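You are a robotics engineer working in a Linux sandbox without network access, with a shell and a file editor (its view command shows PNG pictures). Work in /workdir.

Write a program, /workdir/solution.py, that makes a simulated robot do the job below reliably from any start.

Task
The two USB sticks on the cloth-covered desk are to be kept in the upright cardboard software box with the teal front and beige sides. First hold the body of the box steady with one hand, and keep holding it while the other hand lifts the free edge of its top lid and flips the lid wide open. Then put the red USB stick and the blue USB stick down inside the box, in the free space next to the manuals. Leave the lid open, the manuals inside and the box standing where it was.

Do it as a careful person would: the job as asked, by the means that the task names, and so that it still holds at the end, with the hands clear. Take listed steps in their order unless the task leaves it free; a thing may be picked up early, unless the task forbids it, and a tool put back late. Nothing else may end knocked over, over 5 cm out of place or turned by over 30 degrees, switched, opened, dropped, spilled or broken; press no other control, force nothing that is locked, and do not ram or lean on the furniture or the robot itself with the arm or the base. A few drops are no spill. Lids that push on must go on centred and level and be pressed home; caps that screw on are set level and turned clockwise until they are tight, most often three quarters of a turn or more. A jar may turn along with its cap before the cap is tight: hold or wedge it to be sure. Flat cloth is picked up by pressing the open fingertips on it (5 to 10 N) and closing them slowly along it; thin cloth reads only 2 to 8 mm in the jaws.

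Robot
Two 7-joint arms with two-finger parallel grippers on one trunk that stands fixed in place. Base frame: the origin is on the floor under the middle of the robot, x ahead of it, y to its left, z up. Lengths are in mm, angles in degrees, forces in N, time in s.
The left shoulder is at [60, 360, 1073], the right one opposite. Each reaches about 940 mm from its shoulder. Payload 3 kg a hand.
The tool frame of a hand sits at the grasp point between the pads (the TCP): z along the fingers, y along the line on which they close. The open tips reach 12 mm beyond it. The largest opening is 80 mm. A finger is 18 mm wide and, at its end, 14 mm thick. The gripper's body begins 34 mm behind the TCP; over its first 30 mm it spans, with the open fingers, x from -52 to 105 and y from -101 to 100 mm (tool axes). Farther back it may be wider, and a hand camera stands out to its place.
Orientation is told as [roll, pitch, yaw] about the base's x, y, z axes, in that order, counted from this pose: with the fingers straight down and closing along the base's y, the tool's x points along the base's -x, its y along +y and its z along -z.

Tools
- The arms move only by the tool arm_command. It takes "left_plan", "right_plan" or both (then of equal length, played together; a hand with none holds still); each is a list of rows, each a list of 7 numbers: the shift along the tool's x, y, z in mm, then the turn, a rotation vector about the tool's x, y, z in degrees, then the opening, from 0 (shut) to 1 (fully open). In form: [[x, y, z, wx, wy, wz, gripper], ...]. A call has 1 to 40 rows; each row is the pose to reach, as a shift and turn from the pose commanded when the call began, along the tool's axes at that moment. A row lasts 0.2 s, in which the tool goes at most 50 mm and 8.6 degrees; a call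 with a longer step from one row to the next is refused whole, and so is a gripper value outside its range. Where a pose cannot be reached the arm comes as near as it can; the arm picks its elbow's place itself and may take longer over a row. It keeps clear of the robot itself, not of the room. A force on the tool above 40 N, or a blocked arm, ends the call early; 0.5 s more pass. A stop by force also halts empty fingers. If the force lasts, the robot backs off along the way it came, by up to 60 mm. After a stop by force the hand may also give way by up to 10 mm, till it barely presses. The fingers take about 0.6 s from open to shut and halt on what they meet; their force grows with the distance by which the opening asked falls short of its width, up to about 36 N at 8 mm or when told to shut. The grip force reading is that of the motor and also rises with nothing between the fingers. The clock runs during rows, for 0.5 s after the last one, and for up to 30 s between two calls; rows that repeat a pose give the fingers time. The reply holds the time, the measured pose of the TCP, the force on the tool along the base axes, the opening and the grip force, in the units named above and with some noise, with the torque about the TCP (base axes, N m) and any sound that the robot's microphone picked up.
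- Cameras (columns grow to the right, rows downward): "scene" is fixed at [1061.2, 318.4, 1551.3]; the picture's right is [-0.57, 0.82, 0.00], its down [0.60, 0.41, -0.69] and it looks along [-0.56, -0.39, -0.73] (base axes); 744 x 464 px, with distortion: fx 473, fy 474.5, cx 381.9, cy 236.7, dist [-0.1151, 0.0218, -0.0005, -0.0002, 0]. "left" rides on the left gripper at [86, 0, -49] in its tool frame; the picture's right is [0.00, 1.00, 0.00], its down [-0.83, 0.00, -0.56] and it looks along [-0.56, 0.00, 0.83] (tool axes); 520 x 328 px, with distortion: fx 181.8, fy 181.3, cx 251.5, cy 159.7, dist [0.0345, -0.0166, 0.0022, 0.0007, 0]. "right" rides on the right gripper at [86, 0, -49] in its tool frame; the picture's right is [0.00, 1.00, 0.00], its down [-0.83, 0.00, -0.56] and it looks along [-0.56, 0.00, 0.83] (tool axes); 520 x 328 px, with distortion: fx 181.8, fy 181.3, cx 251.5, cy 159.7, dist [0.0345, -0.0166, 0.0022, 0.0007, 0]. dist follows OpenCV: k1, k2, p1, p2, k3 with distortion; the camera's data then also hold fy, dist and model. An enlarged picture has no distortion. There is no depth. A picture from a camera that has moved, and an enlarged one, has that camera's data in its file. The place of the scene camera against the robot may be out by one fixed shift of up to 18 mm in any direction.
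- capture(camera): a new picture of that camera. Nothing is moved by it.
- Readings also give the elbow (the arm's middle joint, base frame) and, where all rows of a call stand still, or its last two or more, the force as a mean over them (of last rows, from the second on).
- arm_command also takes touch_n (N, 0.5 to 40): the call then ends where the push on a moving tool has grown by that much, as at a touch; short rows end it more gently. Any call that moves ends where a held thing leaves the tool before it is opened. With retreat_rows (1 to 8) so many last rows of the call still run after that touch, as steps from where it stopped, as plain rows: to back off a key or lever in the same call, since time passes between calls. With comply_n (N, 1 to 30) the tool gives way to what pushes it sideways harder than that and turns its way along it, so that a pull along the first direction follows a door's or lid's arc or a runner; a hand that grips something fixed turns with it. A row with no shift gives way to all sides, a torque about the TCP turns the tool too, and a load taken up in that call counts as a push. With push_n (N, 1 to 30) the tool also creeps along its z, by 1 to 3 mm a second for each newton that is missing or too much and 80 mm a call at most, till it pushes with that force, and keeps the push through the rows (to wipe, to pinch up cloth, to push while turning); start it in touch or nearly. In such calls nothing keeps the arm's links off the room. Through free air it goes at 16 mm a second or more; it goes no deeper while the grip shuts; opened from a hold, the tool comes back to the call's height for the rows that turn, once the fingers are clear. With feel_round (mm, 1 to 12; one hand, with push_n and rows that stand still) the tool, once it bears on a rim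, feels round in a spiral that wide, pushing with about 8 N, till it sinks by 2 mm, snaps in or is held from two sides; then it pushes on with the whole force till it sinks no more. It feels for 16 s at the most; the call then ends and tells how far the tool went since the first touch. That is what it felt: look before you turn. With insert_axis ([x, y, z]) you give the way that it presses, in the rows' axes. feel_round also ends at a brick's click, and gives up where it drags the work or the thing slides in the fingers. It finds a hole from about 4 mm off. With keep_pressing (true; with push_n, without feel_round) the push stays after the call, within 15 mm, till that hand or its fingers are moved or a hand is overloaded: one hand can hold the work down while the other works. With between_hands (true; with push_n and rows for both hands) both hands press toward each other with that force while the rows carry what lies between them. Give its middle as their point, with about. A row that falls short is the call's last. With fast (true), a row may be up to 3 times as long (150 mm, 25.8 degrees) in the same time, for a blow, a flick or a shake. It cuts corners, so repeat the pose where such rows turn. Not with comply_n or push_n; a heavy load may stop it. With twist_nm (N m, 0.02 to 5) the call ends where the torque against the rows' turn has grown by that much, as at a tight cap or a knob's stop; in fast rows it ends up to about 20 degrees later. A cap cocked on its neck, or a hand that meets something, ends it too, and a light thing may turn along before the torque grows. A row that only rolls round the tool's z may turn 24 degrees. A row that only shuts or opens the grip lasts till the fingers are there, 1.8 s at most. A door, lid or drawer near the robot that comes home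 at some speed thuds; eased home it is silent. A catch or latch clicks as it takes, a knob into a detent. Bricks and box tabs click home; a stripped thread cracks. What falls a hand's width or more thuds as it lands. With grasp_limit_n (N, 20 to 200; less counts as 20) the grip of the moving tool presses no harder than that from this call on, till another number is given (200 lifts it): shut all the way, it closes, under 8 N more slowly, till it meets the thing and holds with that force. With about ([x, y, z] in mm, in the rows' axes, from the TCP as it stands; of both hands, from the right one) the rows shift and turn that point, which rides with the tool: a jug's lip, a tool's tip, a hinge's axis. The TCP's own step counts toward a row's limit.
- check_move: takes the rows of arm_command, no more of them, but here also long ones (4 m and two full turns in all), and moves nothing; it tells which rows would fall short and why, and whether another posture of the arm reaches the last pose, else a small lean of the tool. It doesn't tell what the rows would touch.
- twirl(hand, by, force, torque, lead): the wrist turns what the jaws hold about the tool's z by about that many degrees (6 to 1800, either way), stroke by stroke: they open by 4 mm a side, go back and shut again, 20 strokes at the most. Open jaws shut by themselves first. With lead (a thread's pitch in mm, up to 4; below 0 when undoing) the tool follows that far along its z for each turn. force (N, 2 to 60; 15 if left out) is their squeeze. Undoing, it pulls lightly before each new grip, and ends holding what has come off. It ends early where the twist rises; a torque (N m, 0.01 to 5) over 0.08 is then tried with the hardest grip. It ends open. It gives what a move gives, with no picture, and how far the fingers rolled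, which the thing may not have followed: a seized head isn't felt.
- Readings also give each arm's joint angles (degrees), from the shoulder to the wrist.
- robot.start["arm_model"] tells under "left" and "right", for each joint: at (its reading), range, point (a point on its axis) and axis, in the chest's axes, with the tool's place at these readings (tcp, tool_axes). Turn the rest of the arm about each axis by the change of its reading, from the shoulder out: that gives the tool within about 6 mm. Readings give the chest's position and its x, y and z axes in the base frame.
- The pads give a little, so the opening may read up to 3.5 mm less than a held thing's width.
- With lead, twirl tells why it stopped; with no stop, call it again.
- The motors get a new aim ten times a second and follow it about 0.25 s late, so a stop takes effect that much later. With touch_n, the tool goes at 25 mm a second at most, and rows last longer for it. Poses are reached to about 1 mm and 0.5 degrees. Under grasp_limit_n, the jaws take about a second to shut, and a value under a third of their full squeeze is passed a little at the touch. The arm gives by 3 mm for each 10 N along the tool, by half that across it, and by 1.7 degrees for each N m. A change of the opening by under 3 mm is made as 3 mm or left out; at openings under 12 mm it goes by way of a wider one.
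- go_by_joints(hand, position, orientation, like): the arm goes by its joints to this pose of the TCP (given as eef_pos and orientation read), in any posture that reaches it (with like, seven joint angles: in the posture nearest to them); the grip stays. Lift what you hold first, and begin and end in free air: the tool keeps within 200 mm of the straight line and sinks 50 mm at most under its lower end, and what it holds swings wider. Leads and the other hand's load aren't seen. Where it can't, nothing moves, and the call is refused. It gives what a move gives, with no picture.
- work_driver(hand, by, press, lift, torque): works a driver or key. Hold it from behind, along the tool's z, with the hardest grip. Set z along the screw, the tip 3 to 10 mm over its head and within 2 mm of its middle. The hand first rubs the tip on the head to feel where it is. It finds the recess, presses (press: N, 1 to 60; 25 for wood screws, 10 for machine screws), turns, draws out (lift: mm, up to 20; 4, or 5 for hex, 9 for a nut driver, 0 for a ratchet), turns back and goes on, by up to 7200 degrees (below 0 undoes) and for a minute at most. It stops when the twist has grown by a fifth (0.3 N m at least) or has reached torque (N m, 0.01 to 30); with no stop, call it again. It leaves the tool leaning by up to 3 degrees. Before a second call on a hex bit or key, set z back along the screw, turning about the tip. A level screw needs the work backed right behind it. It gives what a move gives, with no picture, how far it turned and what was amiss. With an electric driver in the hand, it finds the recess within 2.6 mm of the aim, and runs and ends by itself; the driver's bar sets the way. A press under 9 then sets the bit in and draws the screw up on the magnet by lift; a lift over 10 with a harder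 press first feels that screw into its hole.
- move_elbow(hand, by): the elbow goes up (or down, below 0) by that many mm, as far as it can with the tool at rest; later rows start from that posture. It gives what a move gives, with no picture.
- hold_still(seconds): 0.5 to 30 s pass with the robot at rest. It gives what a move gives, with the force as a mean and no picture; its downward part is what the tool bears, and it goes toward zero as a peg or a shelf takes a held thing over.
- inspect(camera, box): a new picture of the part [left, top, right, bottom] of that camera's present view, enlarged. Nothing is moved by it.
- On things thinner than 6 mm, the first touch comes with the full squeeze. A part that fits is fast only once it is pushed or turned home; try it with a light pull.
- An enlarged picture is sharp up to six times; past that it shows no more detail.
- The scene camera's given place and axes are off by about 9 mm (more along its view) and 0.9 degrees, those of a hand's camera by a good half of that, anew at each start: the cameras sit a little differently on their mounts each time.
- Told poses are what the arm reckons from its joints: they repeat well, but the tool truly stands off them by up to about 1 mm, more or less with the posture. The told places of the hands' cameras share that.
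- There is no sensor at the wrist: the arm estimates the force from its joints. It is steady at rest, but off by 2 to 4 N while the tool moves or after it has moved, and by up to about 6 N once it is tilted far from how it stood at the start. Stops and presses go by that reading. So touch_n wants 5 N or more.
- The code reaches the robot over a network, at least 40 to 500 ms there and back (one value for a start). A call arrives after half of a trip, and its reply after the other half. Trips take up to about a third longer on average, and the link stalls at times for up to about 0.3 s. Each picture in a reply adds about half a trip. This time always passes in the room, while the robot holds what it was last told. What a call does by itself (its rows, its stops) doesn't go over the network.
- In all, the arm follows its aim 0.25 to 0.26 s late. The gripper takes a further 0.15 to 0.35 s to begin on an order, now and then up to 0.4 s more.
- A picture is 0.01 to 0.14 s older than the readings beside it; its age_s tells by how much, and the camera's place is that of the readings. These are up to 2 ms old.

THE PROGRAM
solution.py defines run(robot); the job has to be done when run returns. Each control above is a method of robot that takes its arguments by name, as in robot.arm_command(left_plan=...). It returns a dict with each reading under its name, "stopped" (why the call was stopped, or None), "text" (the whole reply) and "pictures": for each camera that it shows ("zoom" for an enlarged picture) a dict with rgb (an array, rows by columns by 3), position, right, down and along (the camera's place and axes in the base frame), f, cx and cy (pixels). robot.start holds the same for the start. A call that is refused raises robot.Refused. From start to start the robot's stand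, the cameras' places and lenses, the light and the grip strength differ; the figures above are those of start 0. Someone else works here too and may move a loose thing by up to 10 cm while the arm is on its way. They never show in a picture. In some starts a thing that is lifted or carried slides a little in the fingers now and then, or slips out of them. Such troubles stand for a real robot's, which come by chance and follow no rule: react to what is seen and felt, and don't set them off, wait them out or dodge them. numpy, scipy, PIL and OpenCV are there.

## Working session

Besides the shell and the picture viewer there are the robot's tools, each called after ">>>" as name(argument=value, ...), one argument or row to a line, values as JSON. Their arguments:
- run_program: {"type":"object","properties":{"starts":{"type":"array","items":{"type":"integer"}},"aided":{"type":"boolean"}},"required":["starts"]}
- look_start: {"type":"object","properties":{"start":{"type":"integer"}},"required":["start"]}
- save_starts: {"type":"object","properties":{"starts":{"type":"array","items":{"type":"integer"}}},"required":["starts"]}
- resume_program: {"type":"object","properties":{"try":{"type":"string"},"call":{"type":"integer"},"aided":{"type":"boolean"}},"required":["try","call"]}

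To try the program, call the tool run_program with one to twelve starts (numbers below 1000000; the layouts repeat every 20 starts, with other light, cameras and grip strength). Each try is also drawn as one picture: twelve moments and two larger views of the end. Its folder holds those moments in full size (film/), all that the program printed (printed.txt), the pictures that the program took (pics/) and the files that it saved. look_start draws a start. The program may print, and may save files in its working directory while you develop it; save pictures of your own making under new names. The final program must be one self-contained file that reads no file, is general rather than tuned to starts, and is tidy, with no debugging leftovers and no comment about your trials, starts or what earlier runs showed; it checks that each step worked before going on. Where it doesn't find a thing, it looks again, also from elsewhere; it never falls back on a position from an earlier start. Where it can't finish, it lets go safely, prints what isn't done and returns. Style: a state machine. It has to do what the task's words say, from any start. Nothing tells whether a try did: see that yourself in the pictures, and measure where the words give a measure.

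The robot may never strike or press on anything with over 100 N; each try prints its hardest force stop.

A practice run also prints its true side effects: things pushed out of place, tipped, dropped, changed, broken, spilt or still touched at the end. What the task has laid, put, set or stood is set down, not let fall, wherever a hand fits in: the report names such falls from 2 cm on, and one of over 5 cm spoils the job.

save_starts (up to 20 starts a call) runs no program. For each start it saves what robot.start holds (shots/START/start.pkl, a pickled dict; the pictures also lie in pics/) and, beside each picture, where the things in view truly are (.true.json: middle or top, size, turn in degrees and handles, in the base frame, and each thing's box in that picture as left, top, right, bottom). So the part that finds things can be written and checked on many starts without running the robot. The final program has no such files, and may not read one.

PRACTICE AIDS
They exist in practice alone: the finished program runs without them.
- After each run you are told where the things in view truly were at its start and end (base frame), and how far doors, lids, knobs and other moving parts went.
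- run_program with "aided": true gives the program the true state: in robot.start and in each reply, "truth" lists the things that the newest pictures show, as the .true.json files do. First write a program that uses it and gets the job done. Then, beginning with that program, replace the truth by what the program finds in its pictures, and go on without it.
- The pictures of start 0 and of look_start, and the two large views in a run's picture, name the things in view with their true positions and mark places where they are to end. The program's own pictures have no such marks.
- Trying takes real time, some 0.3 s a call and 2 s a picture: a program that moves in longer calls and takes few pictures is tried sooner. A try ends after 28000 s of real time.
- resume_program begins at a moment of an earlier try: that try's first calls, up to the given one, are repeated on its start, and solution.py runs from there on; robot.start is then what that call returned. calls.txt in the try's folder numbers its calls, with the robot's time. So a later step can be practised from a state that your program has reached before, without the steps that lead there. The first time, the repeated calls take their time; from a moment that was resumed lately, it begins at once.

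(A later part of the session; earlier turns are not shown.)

```bash
cd /workdir && sed -n 860,1260p solution.py
```

```text
            stopped = self.send(path[first:first + 40], **options)["stopped"]
            if stopped:
                return stopped
        return None

    def confirm(self, pose, stopped):
        require(not stopped, stopped)
        there = np.linalg.norm(self.point - pose[0]) < 5 and angle_between(self.axes, pose[1]) < 3
        require(there, f"the {self.side} hand fell short of its aim")

    def go(self, *poses, **options):
        self.confirm(poses[-1], self.move(*poses, **options))

    def rise_to(self, height):
        """Goes straight up, and draws in only where the arm's reach ends."""
        path = [self.pose]
        while path[-1][0][2] < height - 5:
            path.append(self.arm.drawn_in(at_level(path[-1], min(path[-1][0][2] + 24, height))))
        if path[1:]:
            self.go(*path[1:])

    def swing(self, pose, joints):
        """Goes to the pose by the joints, in the posture nearest to the given one."""
        require(joints is not None, f"the {self.side} hand cannot reach its aim")
        reply = self.link.call("go_by_joints", hand=self.side, position=pose[0].tolist(),
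                               orientation=orientation_of(pose[1]).tolist(), like=joints.tolist())
        self.confirm(pose, reply["stopped"])

    def grip(self, opening, **options):
        self.asked_opening = opening
        self.send([self.pose] * 8, **options)


# ---------------------------------------------------------------- ways to take a stick and to put it in

TILTS = (28, 35, 20, 40, 12, 4, -20, -30, -40)
SKEWS = (0, 8, -8, 12, -12, 16, -16, 22, -22, 28, -28, 40, -40)
ROLLS = (0, 6, -6, 10, -10)
BEHINDS = (10, 2, 4.5, 8, -10, 18, 24)
MARGIN_COSTS = {10: 0, 6: 1.3, 3: 8.7, 0: 23, -2.5: 33}


def leaning(tilt, heading=0.0):
    """Tool axes with the fingers down and tilted toward the heading, and the camera on that side."""
    return turn(Z, heading) @ turn(Y, -tilt) @ FLIPPED


def raised(pose, height):
    return pose[0] + height * Z, pose[1]


def at_level(pose, level):
    return np.r_[pose[0][:2], level], pose[1]


@dataclass(frozen=True)
class Grasp:
    """A way to take a stick, tilted so that it will point into the gap."""
    side: str
    quarter: int                         # the heading, in quarter turns from the stick's; odd: across its longer side
    tilt: float
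    skew: float
    roll: float
    behind: float                        # from the stick's middle back to the hand

    def by_ends(self, stick):
        return self.quarter % 2 == 1 and not stick.upright

    def over_prop(self, stick):
        """Whether the fingers come down near whatever holds one end of the stick up."""
        return stick.propped and (1, 0, -1, 0)[self.quarter] * self.tilt * stick.lean[1] >= 0

    def centred(self, stick):
        return self.behind == (2 if stick.upright or self.by_ends(stick) else 10)

    def suits(self, stick):
        """Whether both pads get enough of the stick."""
        if self.by_ends(stick):
            most = np.interp(abs(self.skew), [0, 12, 28, 40], [12, 5, 5, 0])
            return abs(self.tilt) > 15 and 0 < self.behind <= most and not self.roll
        if stick.upright:
            return 0 < self.behind <= (10 if abs(self.tilt) > 15 else 8) and abs(self.skew) < 20 and not self.roll
        if abs(self.skew) > 20:
            return self.behind in ((10, 2) if abs(self.skew) < 30 else (2,)) and not self.roll
        return self.behind in (10, -10, 18) or (self.behind == 24 and self.tilt > 25 and not self.roll)

    def cost(self, stick):
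        """How far it is from the surest grasp: across the body, tilted away from the robot, square and centred."""
        tilted = abs(abs(self.tilt) - 29) / 8 + max(-self.tilt, 0) ** 2 / 200 - np.cos(np.radians(self.heading(stick)))
        askew = abs(self.skew) / 10 + 6 * (abs(self.skew) > 20) + abs(self.roll)
        off_centre = 5 * (not self.centred(stick)) + 2 * (self.behind > 20)
        return tilted + askew + off_centre + 4 * self.by_ends(stick) + 30 * self.over_prop(stick)

    def width(self, stick):
        return 2 * stick.half_sizes[1 - self.quarter % 2] + PLUG * self.by_ends(stick)

    def fits(self, stick, opening):
        """Whether fingers that have closed to this opening hold the stick."""
        return -3.5 - PLUG * self.by_ends(stick) < opening - self.width(stick) < 3.5

    def opening(self, stick):
        return 80 if self.by_ends(stick) else self.width(stick) + max(17, abs(self.skew))

    def heading(self, stick):
        return stick.pose[3] + 90 * self.quarter

    def pose(self, stick):
        """The hand's pose when its fingertips touch the ground beside the stick, or flank the top of an upright one."""
        axes = turn(Z, self.heading(stick) + self.skew) @ turn(X, self.roll) @ leaning(self.tilt)
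        tips = grid([-9, 9], np.array([-1, 1]) * (self.opening(stick) / 2 + 12), [12]) @ axes.T
        behind = self.behind * np.sign(self.tilt) * turn(Z, self.heading(stick)) @ X
        level = stick.top - 17 if stick.upright else stick.ground
        return np.r_[stick.pose[:2] - behind[:2], level - tips[:, 2].min()], axes

    def swings_into(self, stick, obstacles):
        """Whether the pads, as they draw the stick straight, swing it against something."""
        point, points, tree = self.pose(stick)[0], stick.top_points(), KDTree(obstacles[:, :2])
        turned = point + (points - point) @ turn(Z, -self.skew)
        before, after = (np.sum(tree.query(these[:, :2])[0] < 3) for these in (points, turned))
        return after > before + 1

    def held(self, stick):
        """The stick's centre and axes in tool axes, once the pads have drawn it straight."""
        point, axes = replace(self, skew=0).pose(stick)
        centre, body = replace(stick, lean=(0, 0)).frame()
        pivot = turn(Z, stick.pose[3]) @ [*stick.lean, 0] @ axes[:, 1]
        return (centre - point) @ axes * [1, 0, 1], turn(Y, pivot) @ axes.T @ body


def grasps(stick, nearer_side, failed):
    """All grasps as (cost, grasp, margin to keep from other things), the best first.

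    After failures, grasps like the failed ones and small margins cost more.
    """
    choices = []
    for values in product(("left", "right"), range(4), TILTS, SKEWS, ROLLS, BEHINDS):
        grasp = Grasp(*values)
        if grasp.suits(stick):
            cost = grasp.cost(stick) + 5 * (grasp.side != nearer_side)
            alike = [other for other in failed if (other.side, other.quarter) == (grasp.side, grasp.quarter)]
            cost += sum(1.5 + 3 * (other.tilt == grasp.tilt) + 2 * (other.behind == grasp.behind) for other in alike)
            choices += [(cost + extra * (1 + len(failed)), grasp, margin) for margin, extra in MARGIN_COSTS.items()]
    return sorted(choices, key=lambda choice: choice[0])


@dataclass(frozen=True)
class Insertion:
    """A way to lower a held stick into the gap, with its broad face along the gap."""
    along: float                         # where along the gap
    face: float
    spin: float
    lean: float
    across: float = 0                    # from the middle of the gap

    def pose(self, box, gap, held):
        """The hand's pose when the stick's lower end is level with the rim."""
        centre, body = held
        stick_axes = turn(Z, box[3]) @ turn(X, self.lean) @ turn(Y, self.spin) @ turn(X, self.face)
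        lower_end = -stick_axes @ (STICK * np.round(stick_axes[2]))
        axes = stick_axes @ body.T
        return placed(box, [self.along, gap + self.across, 0])[0, 0] - lower_end - axes @ centre, axes


def insertion_depth(obstacles, pose, openings):
    return min(18, *(headroom(obstacles, pose, opening, 3) for opening in openings))


def insertions(box, gap, held, obstacles, openings, along):
    """The insertions that get the stick below the rim, the best first."""
    choices = []
    for values in product((along, -along), (90, -90), (90, -90, 0, 180), (0, 10, -10)):
        insertion = Insertion(*values)
        pose = insertion.pose(box, gap, held)
        depth = insertion_depth(obstacles, pose, openings)
        if depth > -4 and pose[1][2, 2] < 0.1:
            toward_front = pose[1][:, 2] @ turn(Z, box[3]) @ Y
            choices.append((abs(insertion.lean) + 4 * (insertion.along != along) + 3 * toward_front - depth, insertion))
    return [choice[1] for choice in sorted(choices, key=lambda choice: choice[0])]


# ---------------------------------------------------------------- the job

TRIES = 20                               # of each state, for each stick
SHIFTS, REGRIPS, LOOKS = 8, 4, 4         # for each stick
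EASY_GRASP, FAIR_GRASP = 3.6, 13         # costs; a stick with no easy grasp is first shifted to a better place
WIDE_OPEN = 135
SIDEWAYS = leaning(90)
PARKED = {"left": np.array([520.0, 560.0, 1200.0]), "right": np.array([520.0, -560.0, 1200.0])}
UPRIGHT_POSTURE = {"left": (15, 10, 5, 95, 0, 80, -150), "right": (5, 18, 6, 92, -2, 70, -168)}
HOLDING_POSTURE = (72, 66, -27, 69, -95, 53, -39)

# How far a stick may be shifted back to where it was first seen, as shares of the way in x, y and yaw.
WAYS_BACK = [(1, 1, 1), (0.7, 0.7, 0.7), (0.4, 0.4, 0.4), (1, 1, 0), (0.4, 0.4, 0), (0, 0.5, 0)]

# Places in the box's axes.
HOLD = np.array([20 - HALF_LENGTH, 0, -75])
BEFORE_HOLD = HOLD + [-80, 0, 20]
ASIDE = np.array([-150, 200, 60])
OVERHEAD = np.array([-5, -18, 170])
HINGE = np.array([-5, -HALF_WIDTH, 0])
SEARCH_PLACES = [(x, y, -BOX_HEIGHT) for y in (320, 60, 580, -200) for x in (30, -110, 170)]
ALONG_GAP = {"red": 25, "blue": -25}


@dataclass(frozen=True)
class Route:
    top: tuple                           # a pose that is high enough to swing to
    joints: np.ndarray                   # the posture there
    above: tuple                         # straight above the first of the poses
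    poses: list
    ground: float


@dataclass(frozen=True)
class Plan:
    grasp: Grasp
    route: Route
    shift: Stick = None                  # where the stick is set down, if it is not carried to the box


class Job:
    """The state machine. Each state does one step, checks it and gives the next state, or raises Trouble."""

    def __init__(self, robot):
        self.link = Link(robot)
        self.left, self.right = Hand(self.link, "left"), Hand(self.link, "right")
        self.box, self.lid = None, 0.0
        self.pattern, self.gap, self.floor = None, None, None
        self.at_box = False              # the left hand is at the box, or on its way there
        self.waiting, self.stowed = ["red", "blue"], []
        self.first_seen = {}             # by colour: the stick and the obstacles round it
        self.last_seen = {}              # by colour: a point
        self.desk = np.inf               # its height, once the fingertips have felt it
        self.options = {}                # the grasps that are not yet ruled out, in order
        self.plan, self.failed_grasps, self.failed_insertions = None, [], []
        self.tries = Counter()
        self.stick, self.obstacles = None, np.empty((0, 3))
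        self.carrier, self.grasp, self.held, self.insertion = self.left, None, None, None

    @property
    def colour(self):
        return self.waiting[0] if self.waiting else None

    @property
    def carrying(self):
        return self.grasp is not None and self.carrier.asked_opening == 0 and self.carrier.opening > 6

    def run(self):
        after_trouble = {self.hold_box: self.find_box, self.pick: self.find_stick,
                         **dict.fromkeys((self.shift, self.carry, self.insert, self.put_back), self.regain)}
        state = self.calibrate
        while state:
            self.tries[state, self.colour] += 1
            try:
                state = state() if self.tries[state, self.colour] <= TRIES else self.give_up(state)
            except (Trouble, ValueError) as trouble:     # the latter from a fit that breaks down
                print(f"{state.__name__}: {trouble}")
                state = after_trouble.get(state, state)
        undone = ["open the lid"] if self.lid < WIDE_OPEN else []
        undone += [f"put the {colour} stick in the box" for colour in ALONG_GAP if colour not in self.stowed]
        print("Not done: " + ", ".join(undone) if undone else "Done: the lid is open and both sticks are in the box.")

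    def give_up(self, state):
        print(f"{state.__name__}: given up")
        if state == self.withdraw:
            return None
        if self.gap is None:
            return self.withdraw
        with suppress(Trouble):
            self.put_back()
        with suppress(Trouble):
            if self.carrying:
                self.carrier.move(at_level(self.carrier.pose, self.stick.ground), step=5, touch_n=6)
                self.carrier.grip(80)
        return self.next_stick()

    def next_stick(self):
        self.waiting.pop(0)
        self.failed_grasps, self.failed_insertions = [], []
        return self.find_stick if self.waiting else self.withdraw

    # ------------------------------------------------------------ moving about

    def by_box(self, offset, axes=FLIPPED):
        return placed(self.box, offset)[0, 0], turn(Z, self.box[3]) @ axes

    def safe_level(self, start, end):
        """How high a hand must be to swing from one point to another."""
        near_box = apart(np.linspace(start, end, 20), self.box).min() < 205
        return self.box[2] + (160 if near_box else 60)

    def surroundings(self):
        return np.r_[self.obstacles, box_points(self.box, self.lid, self.gap)]

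    def route(self, hand, poses, ground):
        """The route through the poses; None if no posture of the arm reaches them all."""
        point = poses[0][0]
        above = top = at_level(poses[0], max(self.safe_level(hand.point, point), point[2]))
        if not hand.arm.within_reach(top):
            top, above = hand.arm.drawn_in(top), at_level(above, max(self.box[2] + 10, point[2]))
        joints = hand.arm.posture([top, above, *poses], [hand.joints, *Arm.SEEDS], self.surroundings(), ground)
        return None if joints is None else Route(top, joints, above, poses, ground)

    def can_go_straight(self, hand, poses, ground):
        joints = hand.arm.follow([hand.pose, *poses], hand.joints, self.surroundings(), ground)
        return joints is not None and hand.reaches(poses)

    def travel(self, hand, route):
        """Goes to above the route's first pose: straight if the arm's posture allows, else by the joints."""
        require(route, f"the {hand.side} hand cannot reach its aim")
        self.park(self.right if hand is self.left else self.left)
        hand.rise_to(self.safe_level(hand.point, route.above[0]))
        if self.can_go_straight(hand, [route.top, route.above, *route.poses], route.ground):
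            hand.go(route.top)
        else:
            if hand.point[0] > route.top[0][0] + 30:
                hand.move((np.r_[route.top[0][0], hand.point[1:]], hand.axes))
            loaded = self.carrying
            try:
                hand.swing(route.top, route.joints)
            except Trouble:
                if loaded:
                    raise
                self.park(hand)
                hand.swing(route.top, route.joints)
        if route.above is not route.top:
            hand.go(route.above)

    def park(self, hand):
        pose = PARKED[hand.side], FLIPPED
        if np.linalg.norm(hand.point - pose[0]) > 10:
            if self.box is not None:
                hand.rise_to(self.safe_level(hand.point, pose[0]))
            hand.swing(pose, hand.arm.inverse(pose, UPRIGHT_POSTURE[hand.side]))

    def leave_box(self):
        if self.at_box:
            self.left.grip(80)
            back = turn(Z, self.box[3]) @ X * (local(self.box, self.left.point)[0] - BEFORE_HOLD[0])
            self.left.go((self.left.point - back, self.left.axes), self.by_box(ASIDE, SIDEWAYS))
            self.at_box = False

    def view_from_above(self, shift=(0, 0, 0), span=340):
        self.right.rise_to(self.box[2] + 60)
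        self.right.go(self.by_box(OVERHEAD + shift))
        return self.right.look(self.by_box([0, -20, 0])[0], span)

    def locate_box(self):
        """Measures the box from above with the right hand's camera, from elsewhere if need be; gives the view."""
        for shift, span in (((0, 0, 0), 340), ((30, 0, 50), 560), ((10, 40, 30), 560)):
            view = self.view_from_above(shift, span)
            box = measure_box(view, self.box, self.pattern)
            if box is not None:
                self.box = box
                return view
        raise Trouble("the box is not seen from above")

    # ------------------------------------------------------------ states: the box

    def calibrate(self):
        for hand in (self.left, self.right):
            if not hand.calibrate(self.link.robot.start["pictures"][hand.side]):
                hand.grip(80)
                hand.calibrate(self.link.capture(hand.side))
        return self.find_box

    def find_box(self):
        self.leave_box()
        views = [View(self.link.capture("scene")), self.left.look(), self.right.look()]
        for place in (None, (560, -120, 1220), (560, -400, 1220), (700, -300, 1220), (500, -250, 1150)):
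            self.park(self.right)
            if place:
                self.right.go((np.array(place), leaning(20)))
                views = [views[0], *views[-2:], self.right.look()]
            rough, score = search_box(views)
            if score > 2.2:
                self.right.go((rough[:3] + [15, -18, 200], FLIPPED))
                box = measure_box(self.right.look(rough[:3], 420), rough, height_known=False)
                if box is not None:
                    self.box = box
                    return self.hold_box
        raise Trouble("the box is not found")

    def hold_box(self):
        aside = self.by_box(ASIDE, SIDEWAYS)
        self.park(self.right)
        self.left.swing(aside, self.left.arm.inverse(aside, HOLDING_POSTURE))
        self.at_box = True
        self.left.go(self.by_box(BEFORE_HOLD, SIDEWAYS), step=30)
        for short in (45, 0):
            self.locate_box()
            self.left.go(self.by_box(HOLD - short * X, SIDEWAYS), step=10, touch_n=8)
        self.locate_box()
        require(np.linalg.norm(local(self.box, self.left.point) - HOLD) < 7, "the box has moved")
        self.left.grip(0, grasp_limit_n=20)
        require(self.holding_box(), "the fingers did not close on the box")
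        return self.open_lid

    def holding_box(self):
        return abs(self.left.opening - 2 * HALF_WIDTH) < 5
```

```bash
cd /workdir && sed -n 1260,1650p solution.py
```

```text
    def open_lid(self):
        """One pad pushes against the lid's free edge, rolls it up by friction and then sweeps it over."""
        view = self.locate_box() if self.lid < 10 else self.view_from_above()
        angle = lid_angle(view, self.box)
        require(angle is not None, "the lid is not made out")
        self.lid = angle
        if angle >= WIDE_OPEN:
            self.pattern = top_pattern(view, self.box)[0]
            return self.let_go
        require(self.holding_box(), "the box is no longer held")
        axes = turn(X, 5) @ FLIPPED

        def pad_at(angle, radius, out=0.0, depth=4):
            return self.by_box(HINGE + turn(X, angle) @ Y * radius + out * Y - axes @ [0, -40, depth], axes)

        start = pad_at(max(angle, 0), 2 * HALF_WIDTH, out=7 if angle < 40 else 15)
        self.right.go(raised(start, 30))
        self.right.go(start, step=5, touch_n=8)
        if angle < 40:
            touched = self.right.move(pad_at(max(angle, 0), 2 * HALF_WIDTH, out=-10), step=1, touch_n=5)
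            require(touched, "the lid's edge is not felt")
            radius = np.linalg.norm((local(self.box, self.right.point) + axes @ [0, -40, 4] - HINGE)[1:])
            self.lid = 40
            self.right.go(*[pad_at(a, radius) for a in np.linspace(max(angle, 0), 40, 11)[1:]], step=2)
        self.right.go(*[pad_at(a, 48, depth=12) for a in np.linspace(max(angle, 50), 162, 15)], step=8)
        return self.open_lid

    def let_go(self):
        self.leave_box()
        self.survey_box()
        return self.find_stick

    def survey_box(self):
        """Measures the open box and the gap beside the manuals, and notes how they look."""
        view = self.locate_box()
        gap = find_gap(view, self.box)
        require(gap is not None, "no free space is seen beside the manuals")
        self.pattern, self.gap = top_pattern(view, self.box)[0], gap
        self.floor = self.look_into_gap()

    def look_into_gap(self):
        return gap_floor(self.right.look(self.by_box([0, self.gap, -BOX_HEIGHT])[0], 260), self.box, self.gap)

    # ------------------------------------------------------------ states: the sticks

    def scan(self, target):
        """Three views from above the target; gives the hand that took them, its poses and the views."""
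        along, before, _ = local(self.box, target)
        hand = self.left if before > -60 else self.right
        if abs(along) < 110 and -10 < before < 110:       # the box's front hides and mirrors what lies close to it
            target = target + turn(Z, self.box[3]) @ Y * min(110 - before, 70)
        outward = unit((target - hand.arm.pivots[0]) * [1, 1, 0])
        aside = np.cross(Z, outward)
        for back, tilt in ((55, 25), (95, 25), (55, 5), (135, 25), (175, 25), (215, 25), (255, 25), (15, 5), (-25, 5)):
            middle = np.r_[target[:2], max(self.box[2] + 60, target[2] + 140)] - back * outward
            poses = [(middle + 50 * way, leaning(tilt, bearing(outward))) for way in (aside, -outward, -aside)]
            route = self.route(hand, poses, self.box[2] - BOX_HEIGHT)
            if route:
                break
        self.travel(hand, route)
        views = []
        for pose in poses:
            hand.go(pose)
            views.append(hand.look())
        hand.cast = np.median([view.cast() for view in views], 0)
        return hand, poses, [view.without(hand.cast) for view in views]

    def grounds(self):
        """The heights at which a stick may come to rest."""
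        return self.box[2] + np.arange(-BOX_HEIGHT - 135, 10, 6)

    def recognise(self, hand, views, colour):
        """The stick of that colour in the views, confirmed by a closer look; or None."""
        tested = []
        for score, guess in search_stick(views, colour, self.grounds()):
            # From above, an upright stick looks like a key of the keyboard; but it reaches higher over the desk.
            likely = score > 0.75 and guess.ground > self.desk - 13 if guess.upright else score > 0.5
            new = all(apart(guess.centre, other.centre) > 20 for other in tested if other.upright == guess.upright)
            if likely and new and len(tested) < 3:
                tested.append(guess)
                stick = confirm_stick(hand.look(guess.centre, 150), colour, guess)
                if stick:
                    return stick
        return None

    def look_closely(self, hand, poses, sighting):
        """Measures a sighted stick from the poses of a scan; from farther aside if it is upright or hard to see."""
        wider = (60 * sighting.upright + 30 * self.tries["not made out", self.colour]) % 90
        aside, views = unit(poses[0][0] - poses[-1][0]), []
        for (point, axes), side in zip(poses[::-1], (-1, 0, 1)):
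            hand.move((point + side * wider * aside, axes))
            views.append(hand.look(sighting.centre, 150).without(hand.cast))
        stick = settle_stick(views, self.colour, sighting, self.grounds())
        self.tries["not made out", self.colour] += stick is None
        require(stick, f"the {self.colour} stick is not made out where it was sighted")
        return stick

    def find_stick(self):
        """Looks where the stick was last seen, then all over the desk; measures it and the things round it."""
        self.obstacles, earlier = np.empty((0, 3)), None
        places = [self.last_seen[self.colour]] if self.colour in self.last_seen else []
        places += list(placed(self.box, SEARCH_PLACES)[0])
        for _ in range(len(places) + 4):
            if not places:
                break
            hand, poses, views = self.scan(places[0])
            sticks = {colour: self.recognise(hand, views, colour) for colour in self.waiting}
            self.last_seen.update({colour: stick.centre for colour, stick in sticks.items() if stick})
            sighting, earlier = sticks.pop(self.colour) or earlier, None
            if not sighting:
                places.pop(0)
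            elif apart(sighting.centre, places[0]) > 40:
                places.insert(0, sighting.centre)
                earlier = sighting       # from straight above, an upright stick may not show
            else:
                stick = self.look_closely(hand, poses, sighting)
                if self.stick and apart(stick.centre, self.stick.centre) > 15:
                    self.failed_grasps = []
                points = raised_points(views, int(hand.camera.project([11, 0, 13])[1]), stick.ground)
                others = [other.top_points() for other in sticks.values() if other]
                mouse = mouse_points(views, min(self.desk, stick.ground))
                self.stick, self.obstacles = stick, np.vstack([points[~stick.covers(points)], mouse, *others])
                self.first_seen.setdefault(self.colour, (self.stick, self.obstacles))
                return self.choose
        print(f"The {self.colour} stick is not found.")
        return self.next_stick()

    def obstacles_near(self, stick, reach=330):
        points = self.surroundings()
        return points[(apart(points, stick.centre) < reach) & (points[:, 2] > stick.ground + 7)]

    def has_room(self, grasp, place, obstacles, margin):
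        pose = grasp.pose(place)
        camera_clear = (pose[0] + pose[1] @ CAMERA_CORNER)[2] > min(self.desk, place.ground) + 8
        in_reach = getattr(self, grasp.side).arm.within_reach(pose)
        return (camera_clear and in_reach and headroom(obstacles, pose, grasp.opening(self.stick), margin) > 0
                and (margin < 3 or not grasp.swings_into(place, obstacles)))

    def feasible_grasps(self, most, places):
        """The grasps up to that cost that can hold the stick at all the places, with their routes; the best first."""
        obstacles, tested = list(map(self.obstacles_near, places)), set()

        def room(grasp, margin, k):
            return self.has_room(grasp, places[k], obstacles[k], margin)

        for option in [option for option in self.options if option[0] <= most]:
            _, grasp, margin = option
            if not room(grasp, margin, 0):
                del self.options[option]
            elif grasp not in tested and all(room(grasp, max(margin, 3), k) for k in range(1, len(places))):
                tested.add(grasp)
                poses = [grasp.pose(place) for place in places]
                way = poses if len(poses) == 1 else self.hop(grasp, *poses)
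                route = self.route(getattr(self, grasp.side), way, min(place.ground for place in places))
                if route:
                    yield grasp, route

    def hop(self, grasp, start, end):
        """The poses that take a held stick from start to end, no higher than it takes to clear what lies between."""
        obstacles, opening = self.obstacles_near(self.stick, np.inf), grasp.width(self.stick)
        way = between([start, end], 20, 8)
        level = 40 + max(pose[0][2] - min(headroom(obstacles, pose, opening, 10), 0) for pose in way)
        return [start, at_level(start, level), at_level(end, level), end]

    def plan_carry(self, most):
        for grasp, route in self.feasible_grasps(most, [self.stick]):
            if self.plan_insertion(getattr(self, grasp.side), grasp, grasp.held(self.stick)):
                return Plan(grasp, route)
        return None

    def better_places(self):
        """Where the stick lay at first, places on the way there and one off its prop; adds the things seen there."""
        stick, (home, obstacles) = self.stick, self.first_seen[self.colour]
        back, ways = home.pose - stick.pose, []
        back[2:] = home.ground - stick.ground, (back[3] + 90) % 180 - 90
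        if np.linalg.norm(back) > 20:
            self.obstacles = np.unique(np.r_[self.obstacles, obstacles[~stick.covers(obstacles)]], axis=0)
            ways = [back * [x, y, 1, yaw] for x, y, yaw in WAYS_BACK if x == 1 or abs(back[2]) < 16]
        if stick.propped:
            downhill = stick.frame()[1][:, 0] * np.sign(stick.lean[1])
            ways.append(np.r_[45 * unit(downhill[:2]), 27 * downhill[2], 0])
        return [Stick(stick.pose + way, stick.attitude) for way in ways if np.linalg.norm(way) > 15]

    def plan_shift(self):
        if self.tries[self.shift, self.colour] < SHIFTS:
            for most, place in product(FAIR_GRASP * np.array([1, 1.7, 2.5, 4, np.inf]), self.better_places()):
                for grasp, route in self.feasible_grasps(most, [self.stick, place]):
                    return Plan(grasp, route, place)
        return None

    def choose(self):
        nearer_side = "left" if local(self.box, self.stick.centre)[1] > -40 else "right"
        self.options = dict.fromkeys(grasps(self.stick, nearer_side, self.failed_grasps))
        easy = np.inf if self.stick.upright else -np.inf if self.stick.propped else EASY_GRASP
        self.plan = self.plan_carry(easy) or self.plan_shift() or self.plan_carry(np.inf)
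        if self.plan:
            return self.pick
        print(f"No grasp reaches the {self.colour} stick.")
        self.tries["no grasp", self.colour] += 1
        return self.find_stick if self.tries["no grasp", self.colour] < LOOKS else self.next_stick()

    def pick(self):
        grasp, planned = self.plan.grasp, self.stick
        hand = self.carrier = getattr(self, grasp.side)
        self.failed_grasps.append(grasp)
        self.travel(hand, self.plan.route)
        self.grasp, hand.asked_opening = grasp, grasp.opening(self.stick)
        crowded = np.any(self.obstacles_near(planned, 45)[:, 2] > planned.top + 5)
        for height in (70, 30 if planned.upright else 25):
            hand.go(raised(grasp.pose(self.stick), height), touch_n=10)
            stick, share = measure_stick([hand.look(self.stick.centre, 130)], self.colour, self.stick)
            off = stick.pose - planned.pose
            if share > 0.6 and np.linalg.norm(off[:2]) < 8 and abs(off[3]) < 10:
                self.stick = replace(planned, pose=stick.pose)
            else:
                require(crowded and share < 0.85, f"the {self.colour} stick is no longer where it was")
        pose = grasp.pose(self.stick)
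        hand.go(raised(pose, 12), step=5, touch_n=8)
        hand.move(raised(pose, 2 if grasp.over_prop(planned) else 0 if planned.upright else -6), step=1, touch_n=6)
        short = hand.point[2] - pose[0][2]
        require(short < (9 if planned.attitude == "on edge" else 5), "the fingers did not get beside the stick")
        self.desk = min(self.desk, self.stick.ground + short)
        if grasp.roll:
            hand.move(raised(hand.pose, -abs(grasp.roll) / 6))       # the lower finger rises as it closes
        hand.grip(0, grasp_limit_n=200)
        if not grasp.fits(self.stick, hand.opening):
            hand.grip(grasp.opening(self.stick))
            raise Trouble("the fingers did not close on the stick")
        if crowded:                      # out from under whatever may overhang the stick
            hand.move((hand.point + 4 * Z - 8 * unit(hand.axes[:, 2] * [1, 1, 0]), hand.axes), step=3, touch_n=8)
        self.failed_grasps.pop()
        self.held, self.failed_insertions = grasp.held(self.stick), []
        return self.shift if self.plan.shift else self.carry

    def shift(self):
        *way, end = self.hop(self.grasp, self.carrier.pose, self.grasp.pose(self.plan.shift))
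        self.carrier.go(*way[1:], raised(end, 30), step=5, touch_n=10)
        self.stick = self.plan.shift
        return self.set_down()

    def set_down(self):
        self.carrier.move(raised(self.grasp.pose(self.stick), -14), step=1.5, touch_n=6)
        self.carrier.grip(self.grasp.opening(self.stick))
        self.carrier.move(raised(self.carrier.pose, 30), step=8)
        self.last_seen[self.colour] = self.stick.centre
        return self.find_stick

    def sits_well(self):
        """Measures how the stick sits in the fingers; tells whether that is good enough to go on."""
        hand = self.carrier
        require(self.carrying, "the stick has slipped out")
        centre, body = self.grasp.held(self.stick)
        held = measure_held(hand.look(hand.point + hand.axes @ self.held[0], 130), self.colour, hand.pose, self.held)
        self.held = held or self.held
        downward = -self.grasp.pose(self.stick)[1][2]
        sunk, turned = (self.held[0] - centre) @ downward, angle_between(body, self.held[1])
        firm = held is not None and (self.stick.upright or sunk < 0.9 * self.stick.half_sizes[2] and turned < 8)
        return firm or self.tries[self.put_back, self.colour] >= REGRIPS

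    def insertion_poses(self, insertion, grasp, held):
        """Far from the box, near it, where the stick meets the rim, and where it is let go."""
        entry = insertion.pose(self.box, self.gap, held)
        depth = insertion_depth(box_points(self.box, self.lid, self.gap), entry, self.openings(grasp))
        back = -unit(entry[1][:, 2] * [1, 1, 0])
        front = turn(Z, self.box[3]) @ Y
        near = at_level((entry[0] + 55 * back, entry[1]), max(self.box[2] + 60, entry[0][2] + 35))
        far = near[0] + (180 * back if abs(back @ front) > 0.5 else 235 * front), near[1]
        return far, near, entry, raised(entry, -depth)

    def openings(self, grasp):
        return grasp.width(self.stick), grasp.opening(self.stick)

    def plan_insertion(self, hand, grasp, held):
        obstacles = box_points(self.box, self.lid, self.gap)
        choices = insertions(self.box, self.gap, held, obstacles, self.openings(grasp), ALONG_GAP[self.colour])
        for insertion in choices[:6]:
            poses = self.insertion_poses(insertion, grasp, held)
            route = insertion not in self.failed_insertions and self.route(hand, poses, self.box[2] - BOX_HEIGHT)
            if route:
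                return insertion, route
        return None

    def bring(self, route):
        """Takes the held stick to where a route begins; low over the desk if the arm allows, lest it fall far."""
        require(route, f"the {self.carrier.side} hand cannot reach its aim")
        ends = [at_level(pose, self.box[2] - BOX_HEIGHT + 15) for pose in (self.carrier.pose, route.above)]
        low = self.hop(self.grasp, *ends)[1:3]
        if self.can_go_straight(self.carrier, [*low, *route.poses], route.ground):
            self.carrier.go(*low, step=30)
        else:
            self.travel(self.carrier, route)

    def carry(self):
        hand = self.carrier
        hand.rise_to(self.stick.top + 60)
        if not self.sits_well():
            print(f"The {self.colour} stick has slid in the fingers.")
            return self.put_back
        plan = self.plan_insertion(hand, self.grasp, self.held)
        if not plan:
            print(f"The {self.colour} stick cannot be put in as it is held.")
            self.failed_grasps.append(self.grasp)
            return self.put_back
        self.insertion, route = plan
        self.failed_insertions.append(self.insertion)
        self.bring(route)
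        return self.insert

    def insert(self):
        """Lowers the stick into the gap, a little to either side if it meets something, and lets go once it is in."""
        hand = self.carrier

        def poses(across=0):
            return self.insertion_poses(replace(self.insertion, across=across), self.grasp, self.held)

        if hand is self.left:
            self.survey_box()
            self.park(self.right)
        require(self.carrying, "the stick has slipped out")
        far, near, entry, _ = poses()
        hand.go(far, near, at_level(entry, near[0][2]), step=30)
        for across in (0, 5, -5, 9, -9):
            require(self.sits_well(), "the stick has slid in the fingers")
            _, _, entry, inside = poses(across)
            require(inside[0][2] < entry[0][2] + 4, "the stick has turned in the fingers")
            hand.go(raised(entry, 25), raised(entry, 15), step=5, touch_n=8)
            stopped = hand.move(inside, step=2, touch_n=6)
            require(self.carrying, "the stick has slipped out")
            if hand.point[2] < (entry[0][2] - 12 if stopped else inside[0][2] + 3):
                hand.grip(self.grasp.opening(self.stick))
                return self.check_stick
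            hand.go(raised(entry, 25), step=10)
        raise Trouble("the stick does not go into the gap")

    def regain(self):
        """After trouble with a stick in hand: tries again if it is still there, else looks for it."""
        self.carrier.rise_to(self.box[2] + 60)
        if self.carrying:
            return self.carry
        self.last_seen[self.colour] = np.r_[self.carrier.point[:2], self.stick.pose[2]]
        return self.check_stick if apart(self.carrier.point, self.box) < 120 else self.find_stick

    def put_back(self):
        """Sets the held stick down at a better place if the hand has room there, else where it was taken."""
        if not self.carrying:
            return self.find_stick
        places = [place for place in self.better_places()
                  if self.has_room(self.grasp, place, self.obstacles_near(place), 6)]
        for place in [*places, self.stick]:
            route = self.route(self.carrier, [self.grasp.pose(place)], place.ground)
            if route:
                break
        self.bring(route)
        self.stick = place
        self.carrier.move(raised(self.grasp.pose(place), 45), touch_n=8)
        return self.set_down()

    def check_stick(self):
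        hand = self.carrier
        hand.rise_to(self.box[2] + 65)
        hand.go(self.insertion_poses(self.insertion, self.grasp, self.held)[0])
        if hand is self.right:
            self.park(hand)
        view = self.locate_box()
        seen = search_stick([view], self.colour, self.box[2] + np.arange(-9, 4, 4))
        on_top = any(score > 0.4 and not stick.upright for score, stick in seen)
        floor, before = self.look_into_gap(), self.floor
        self.floor = floor
        if not on_top and floor_change(before, floor) > 4.5:
            self.stowed.append(self.colour)
            return self.next_stick()
        print(f"The {self.colour} stick is not in the gap.")
        self.last_seen[self.colour] = self.box[:3]
        return self.find_stick

    def withdraw(self):
        if self.box is not None:
            self.right.rise_to(self.box[2] + 120)
            self.leave_box()
            self.left.rise_to(self.box[2] + 60)
        self.park(self.right)
        return None


def run(robot):
    Job(robot).run()
```

View /workdir/runs/038_start206/film.png

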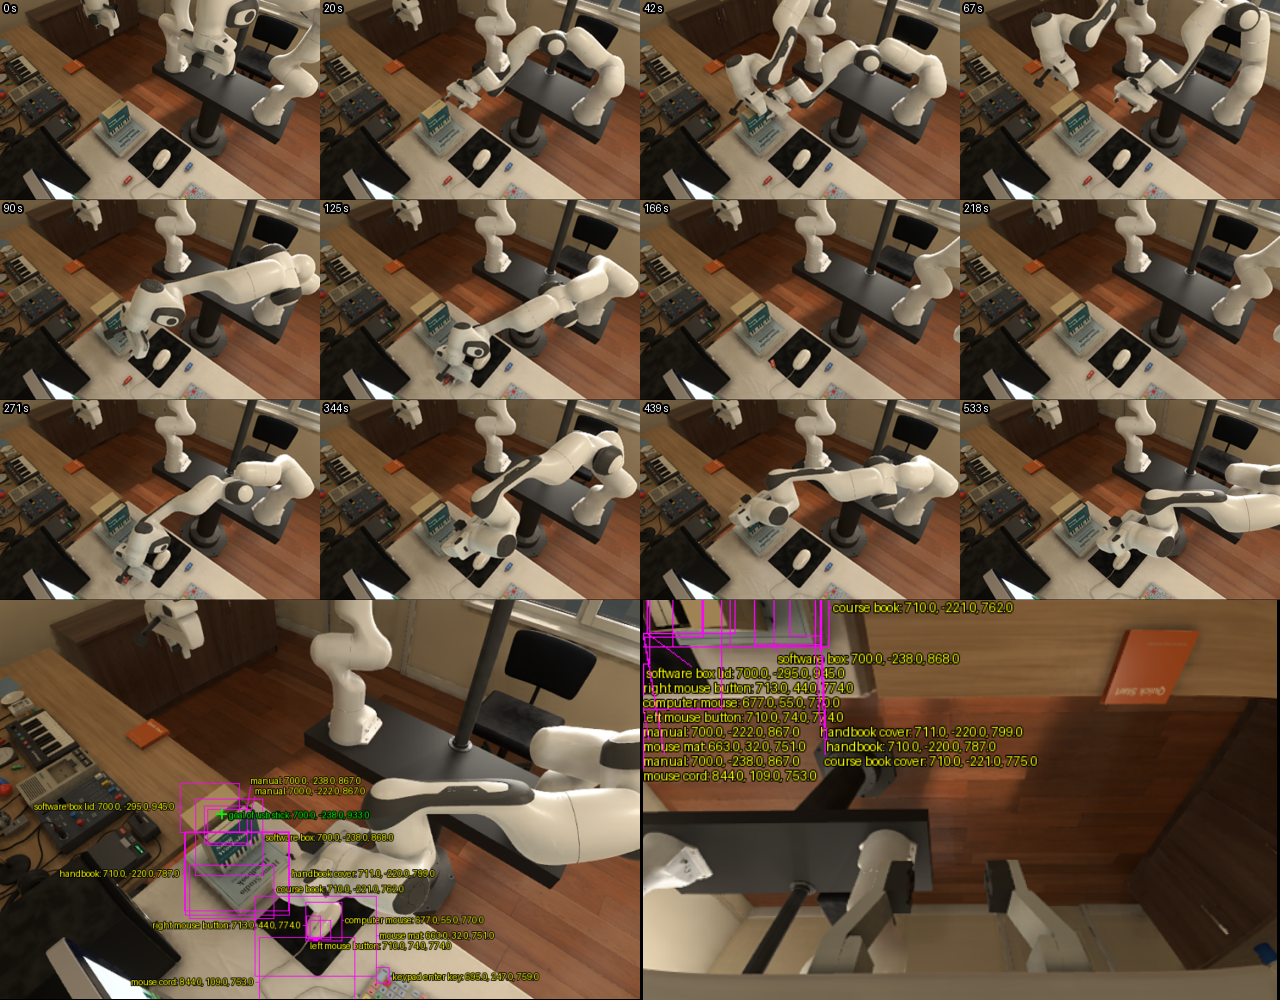

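```bash
cd /workdir && for d in runs/037_* runs/038_*; do echo "== $d"; cat $d/printed.txt; grep -c -i "thud" $d/calls.txt; done; echo; head -5 runs/038_start206/calls.txt; ls runs/038_start206 runs/038_start206/film; ls runs/038_start211/pics | tail -5; cmp solution.py dev/final.py && echo same
```

```text
== runs/037_start200
pick: the blue stick is no longer where it was
Done: the lid is open and both sticks are in the box.
0
== runs/037_start201
pick: the red stick is no longer where it was
pick: the fingers did not close on the stick
Done: the lid is open and both sticks are in the box.
0
== runs/037_start202
Done: the lid is open and both sticks are in the box.
0
== runs/037_start203
Done: the lid is open and both sticks are in the box.
0
== runs/037_start204
pick: the red stick is no longer where it was
Done: the lid is open and both sticks are in the box.
0
== runs/037_start205
Done: the lid is open and both sticks are in the box.
0
== runs/038_start206
carry: stopped in row 13 (left hand): the held thing left the tool; the commanded pose is now the measured one
insert: stopped in row 6 (left hand): the held thing left the tool; the commanded pose is now the measured one
Done: the lid is open and both sticks are in the box.
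0
== runs/038_start207
Done: the lid is open and both sticks are in the box.
0
== runs/038_start208
carry: stopped in row 3 (left hand): the held thing left the tool; the commanded pose is now the measured one
Done: the lid is open and both sticks are in the box.
0
== runs/038_start209
Done: the lid is open and both sticks are in the box.
0
== runs/038_start210
pick: the red stick is no longer where it was
Done: the lid is open and both sticks are in the box.
0
== runs/038_start211
Done: the lid is open and both sticks are in the box.
0

1 0.5 s capture
2 1.2 s capture
3 1.8 s capture
4 7.5 s go_by_joints
5 10.9 s arm_command
runs/038_start206:
calls.txt
film
film.png
pics
printed.txt
solution.py

runs/038_start206/film:
00_0s.png
01_20s.png
02_42s.png
03_67s.png
04_90s.png
05_125s.png
06_166s.png
07_218s.png
08_271s.png
09_344s.png
10_439s.png
11_533s.png
146_zoom.png
154_zoom.json
154_zoom.png
155_zoom.json
155_zoom.png
same
```

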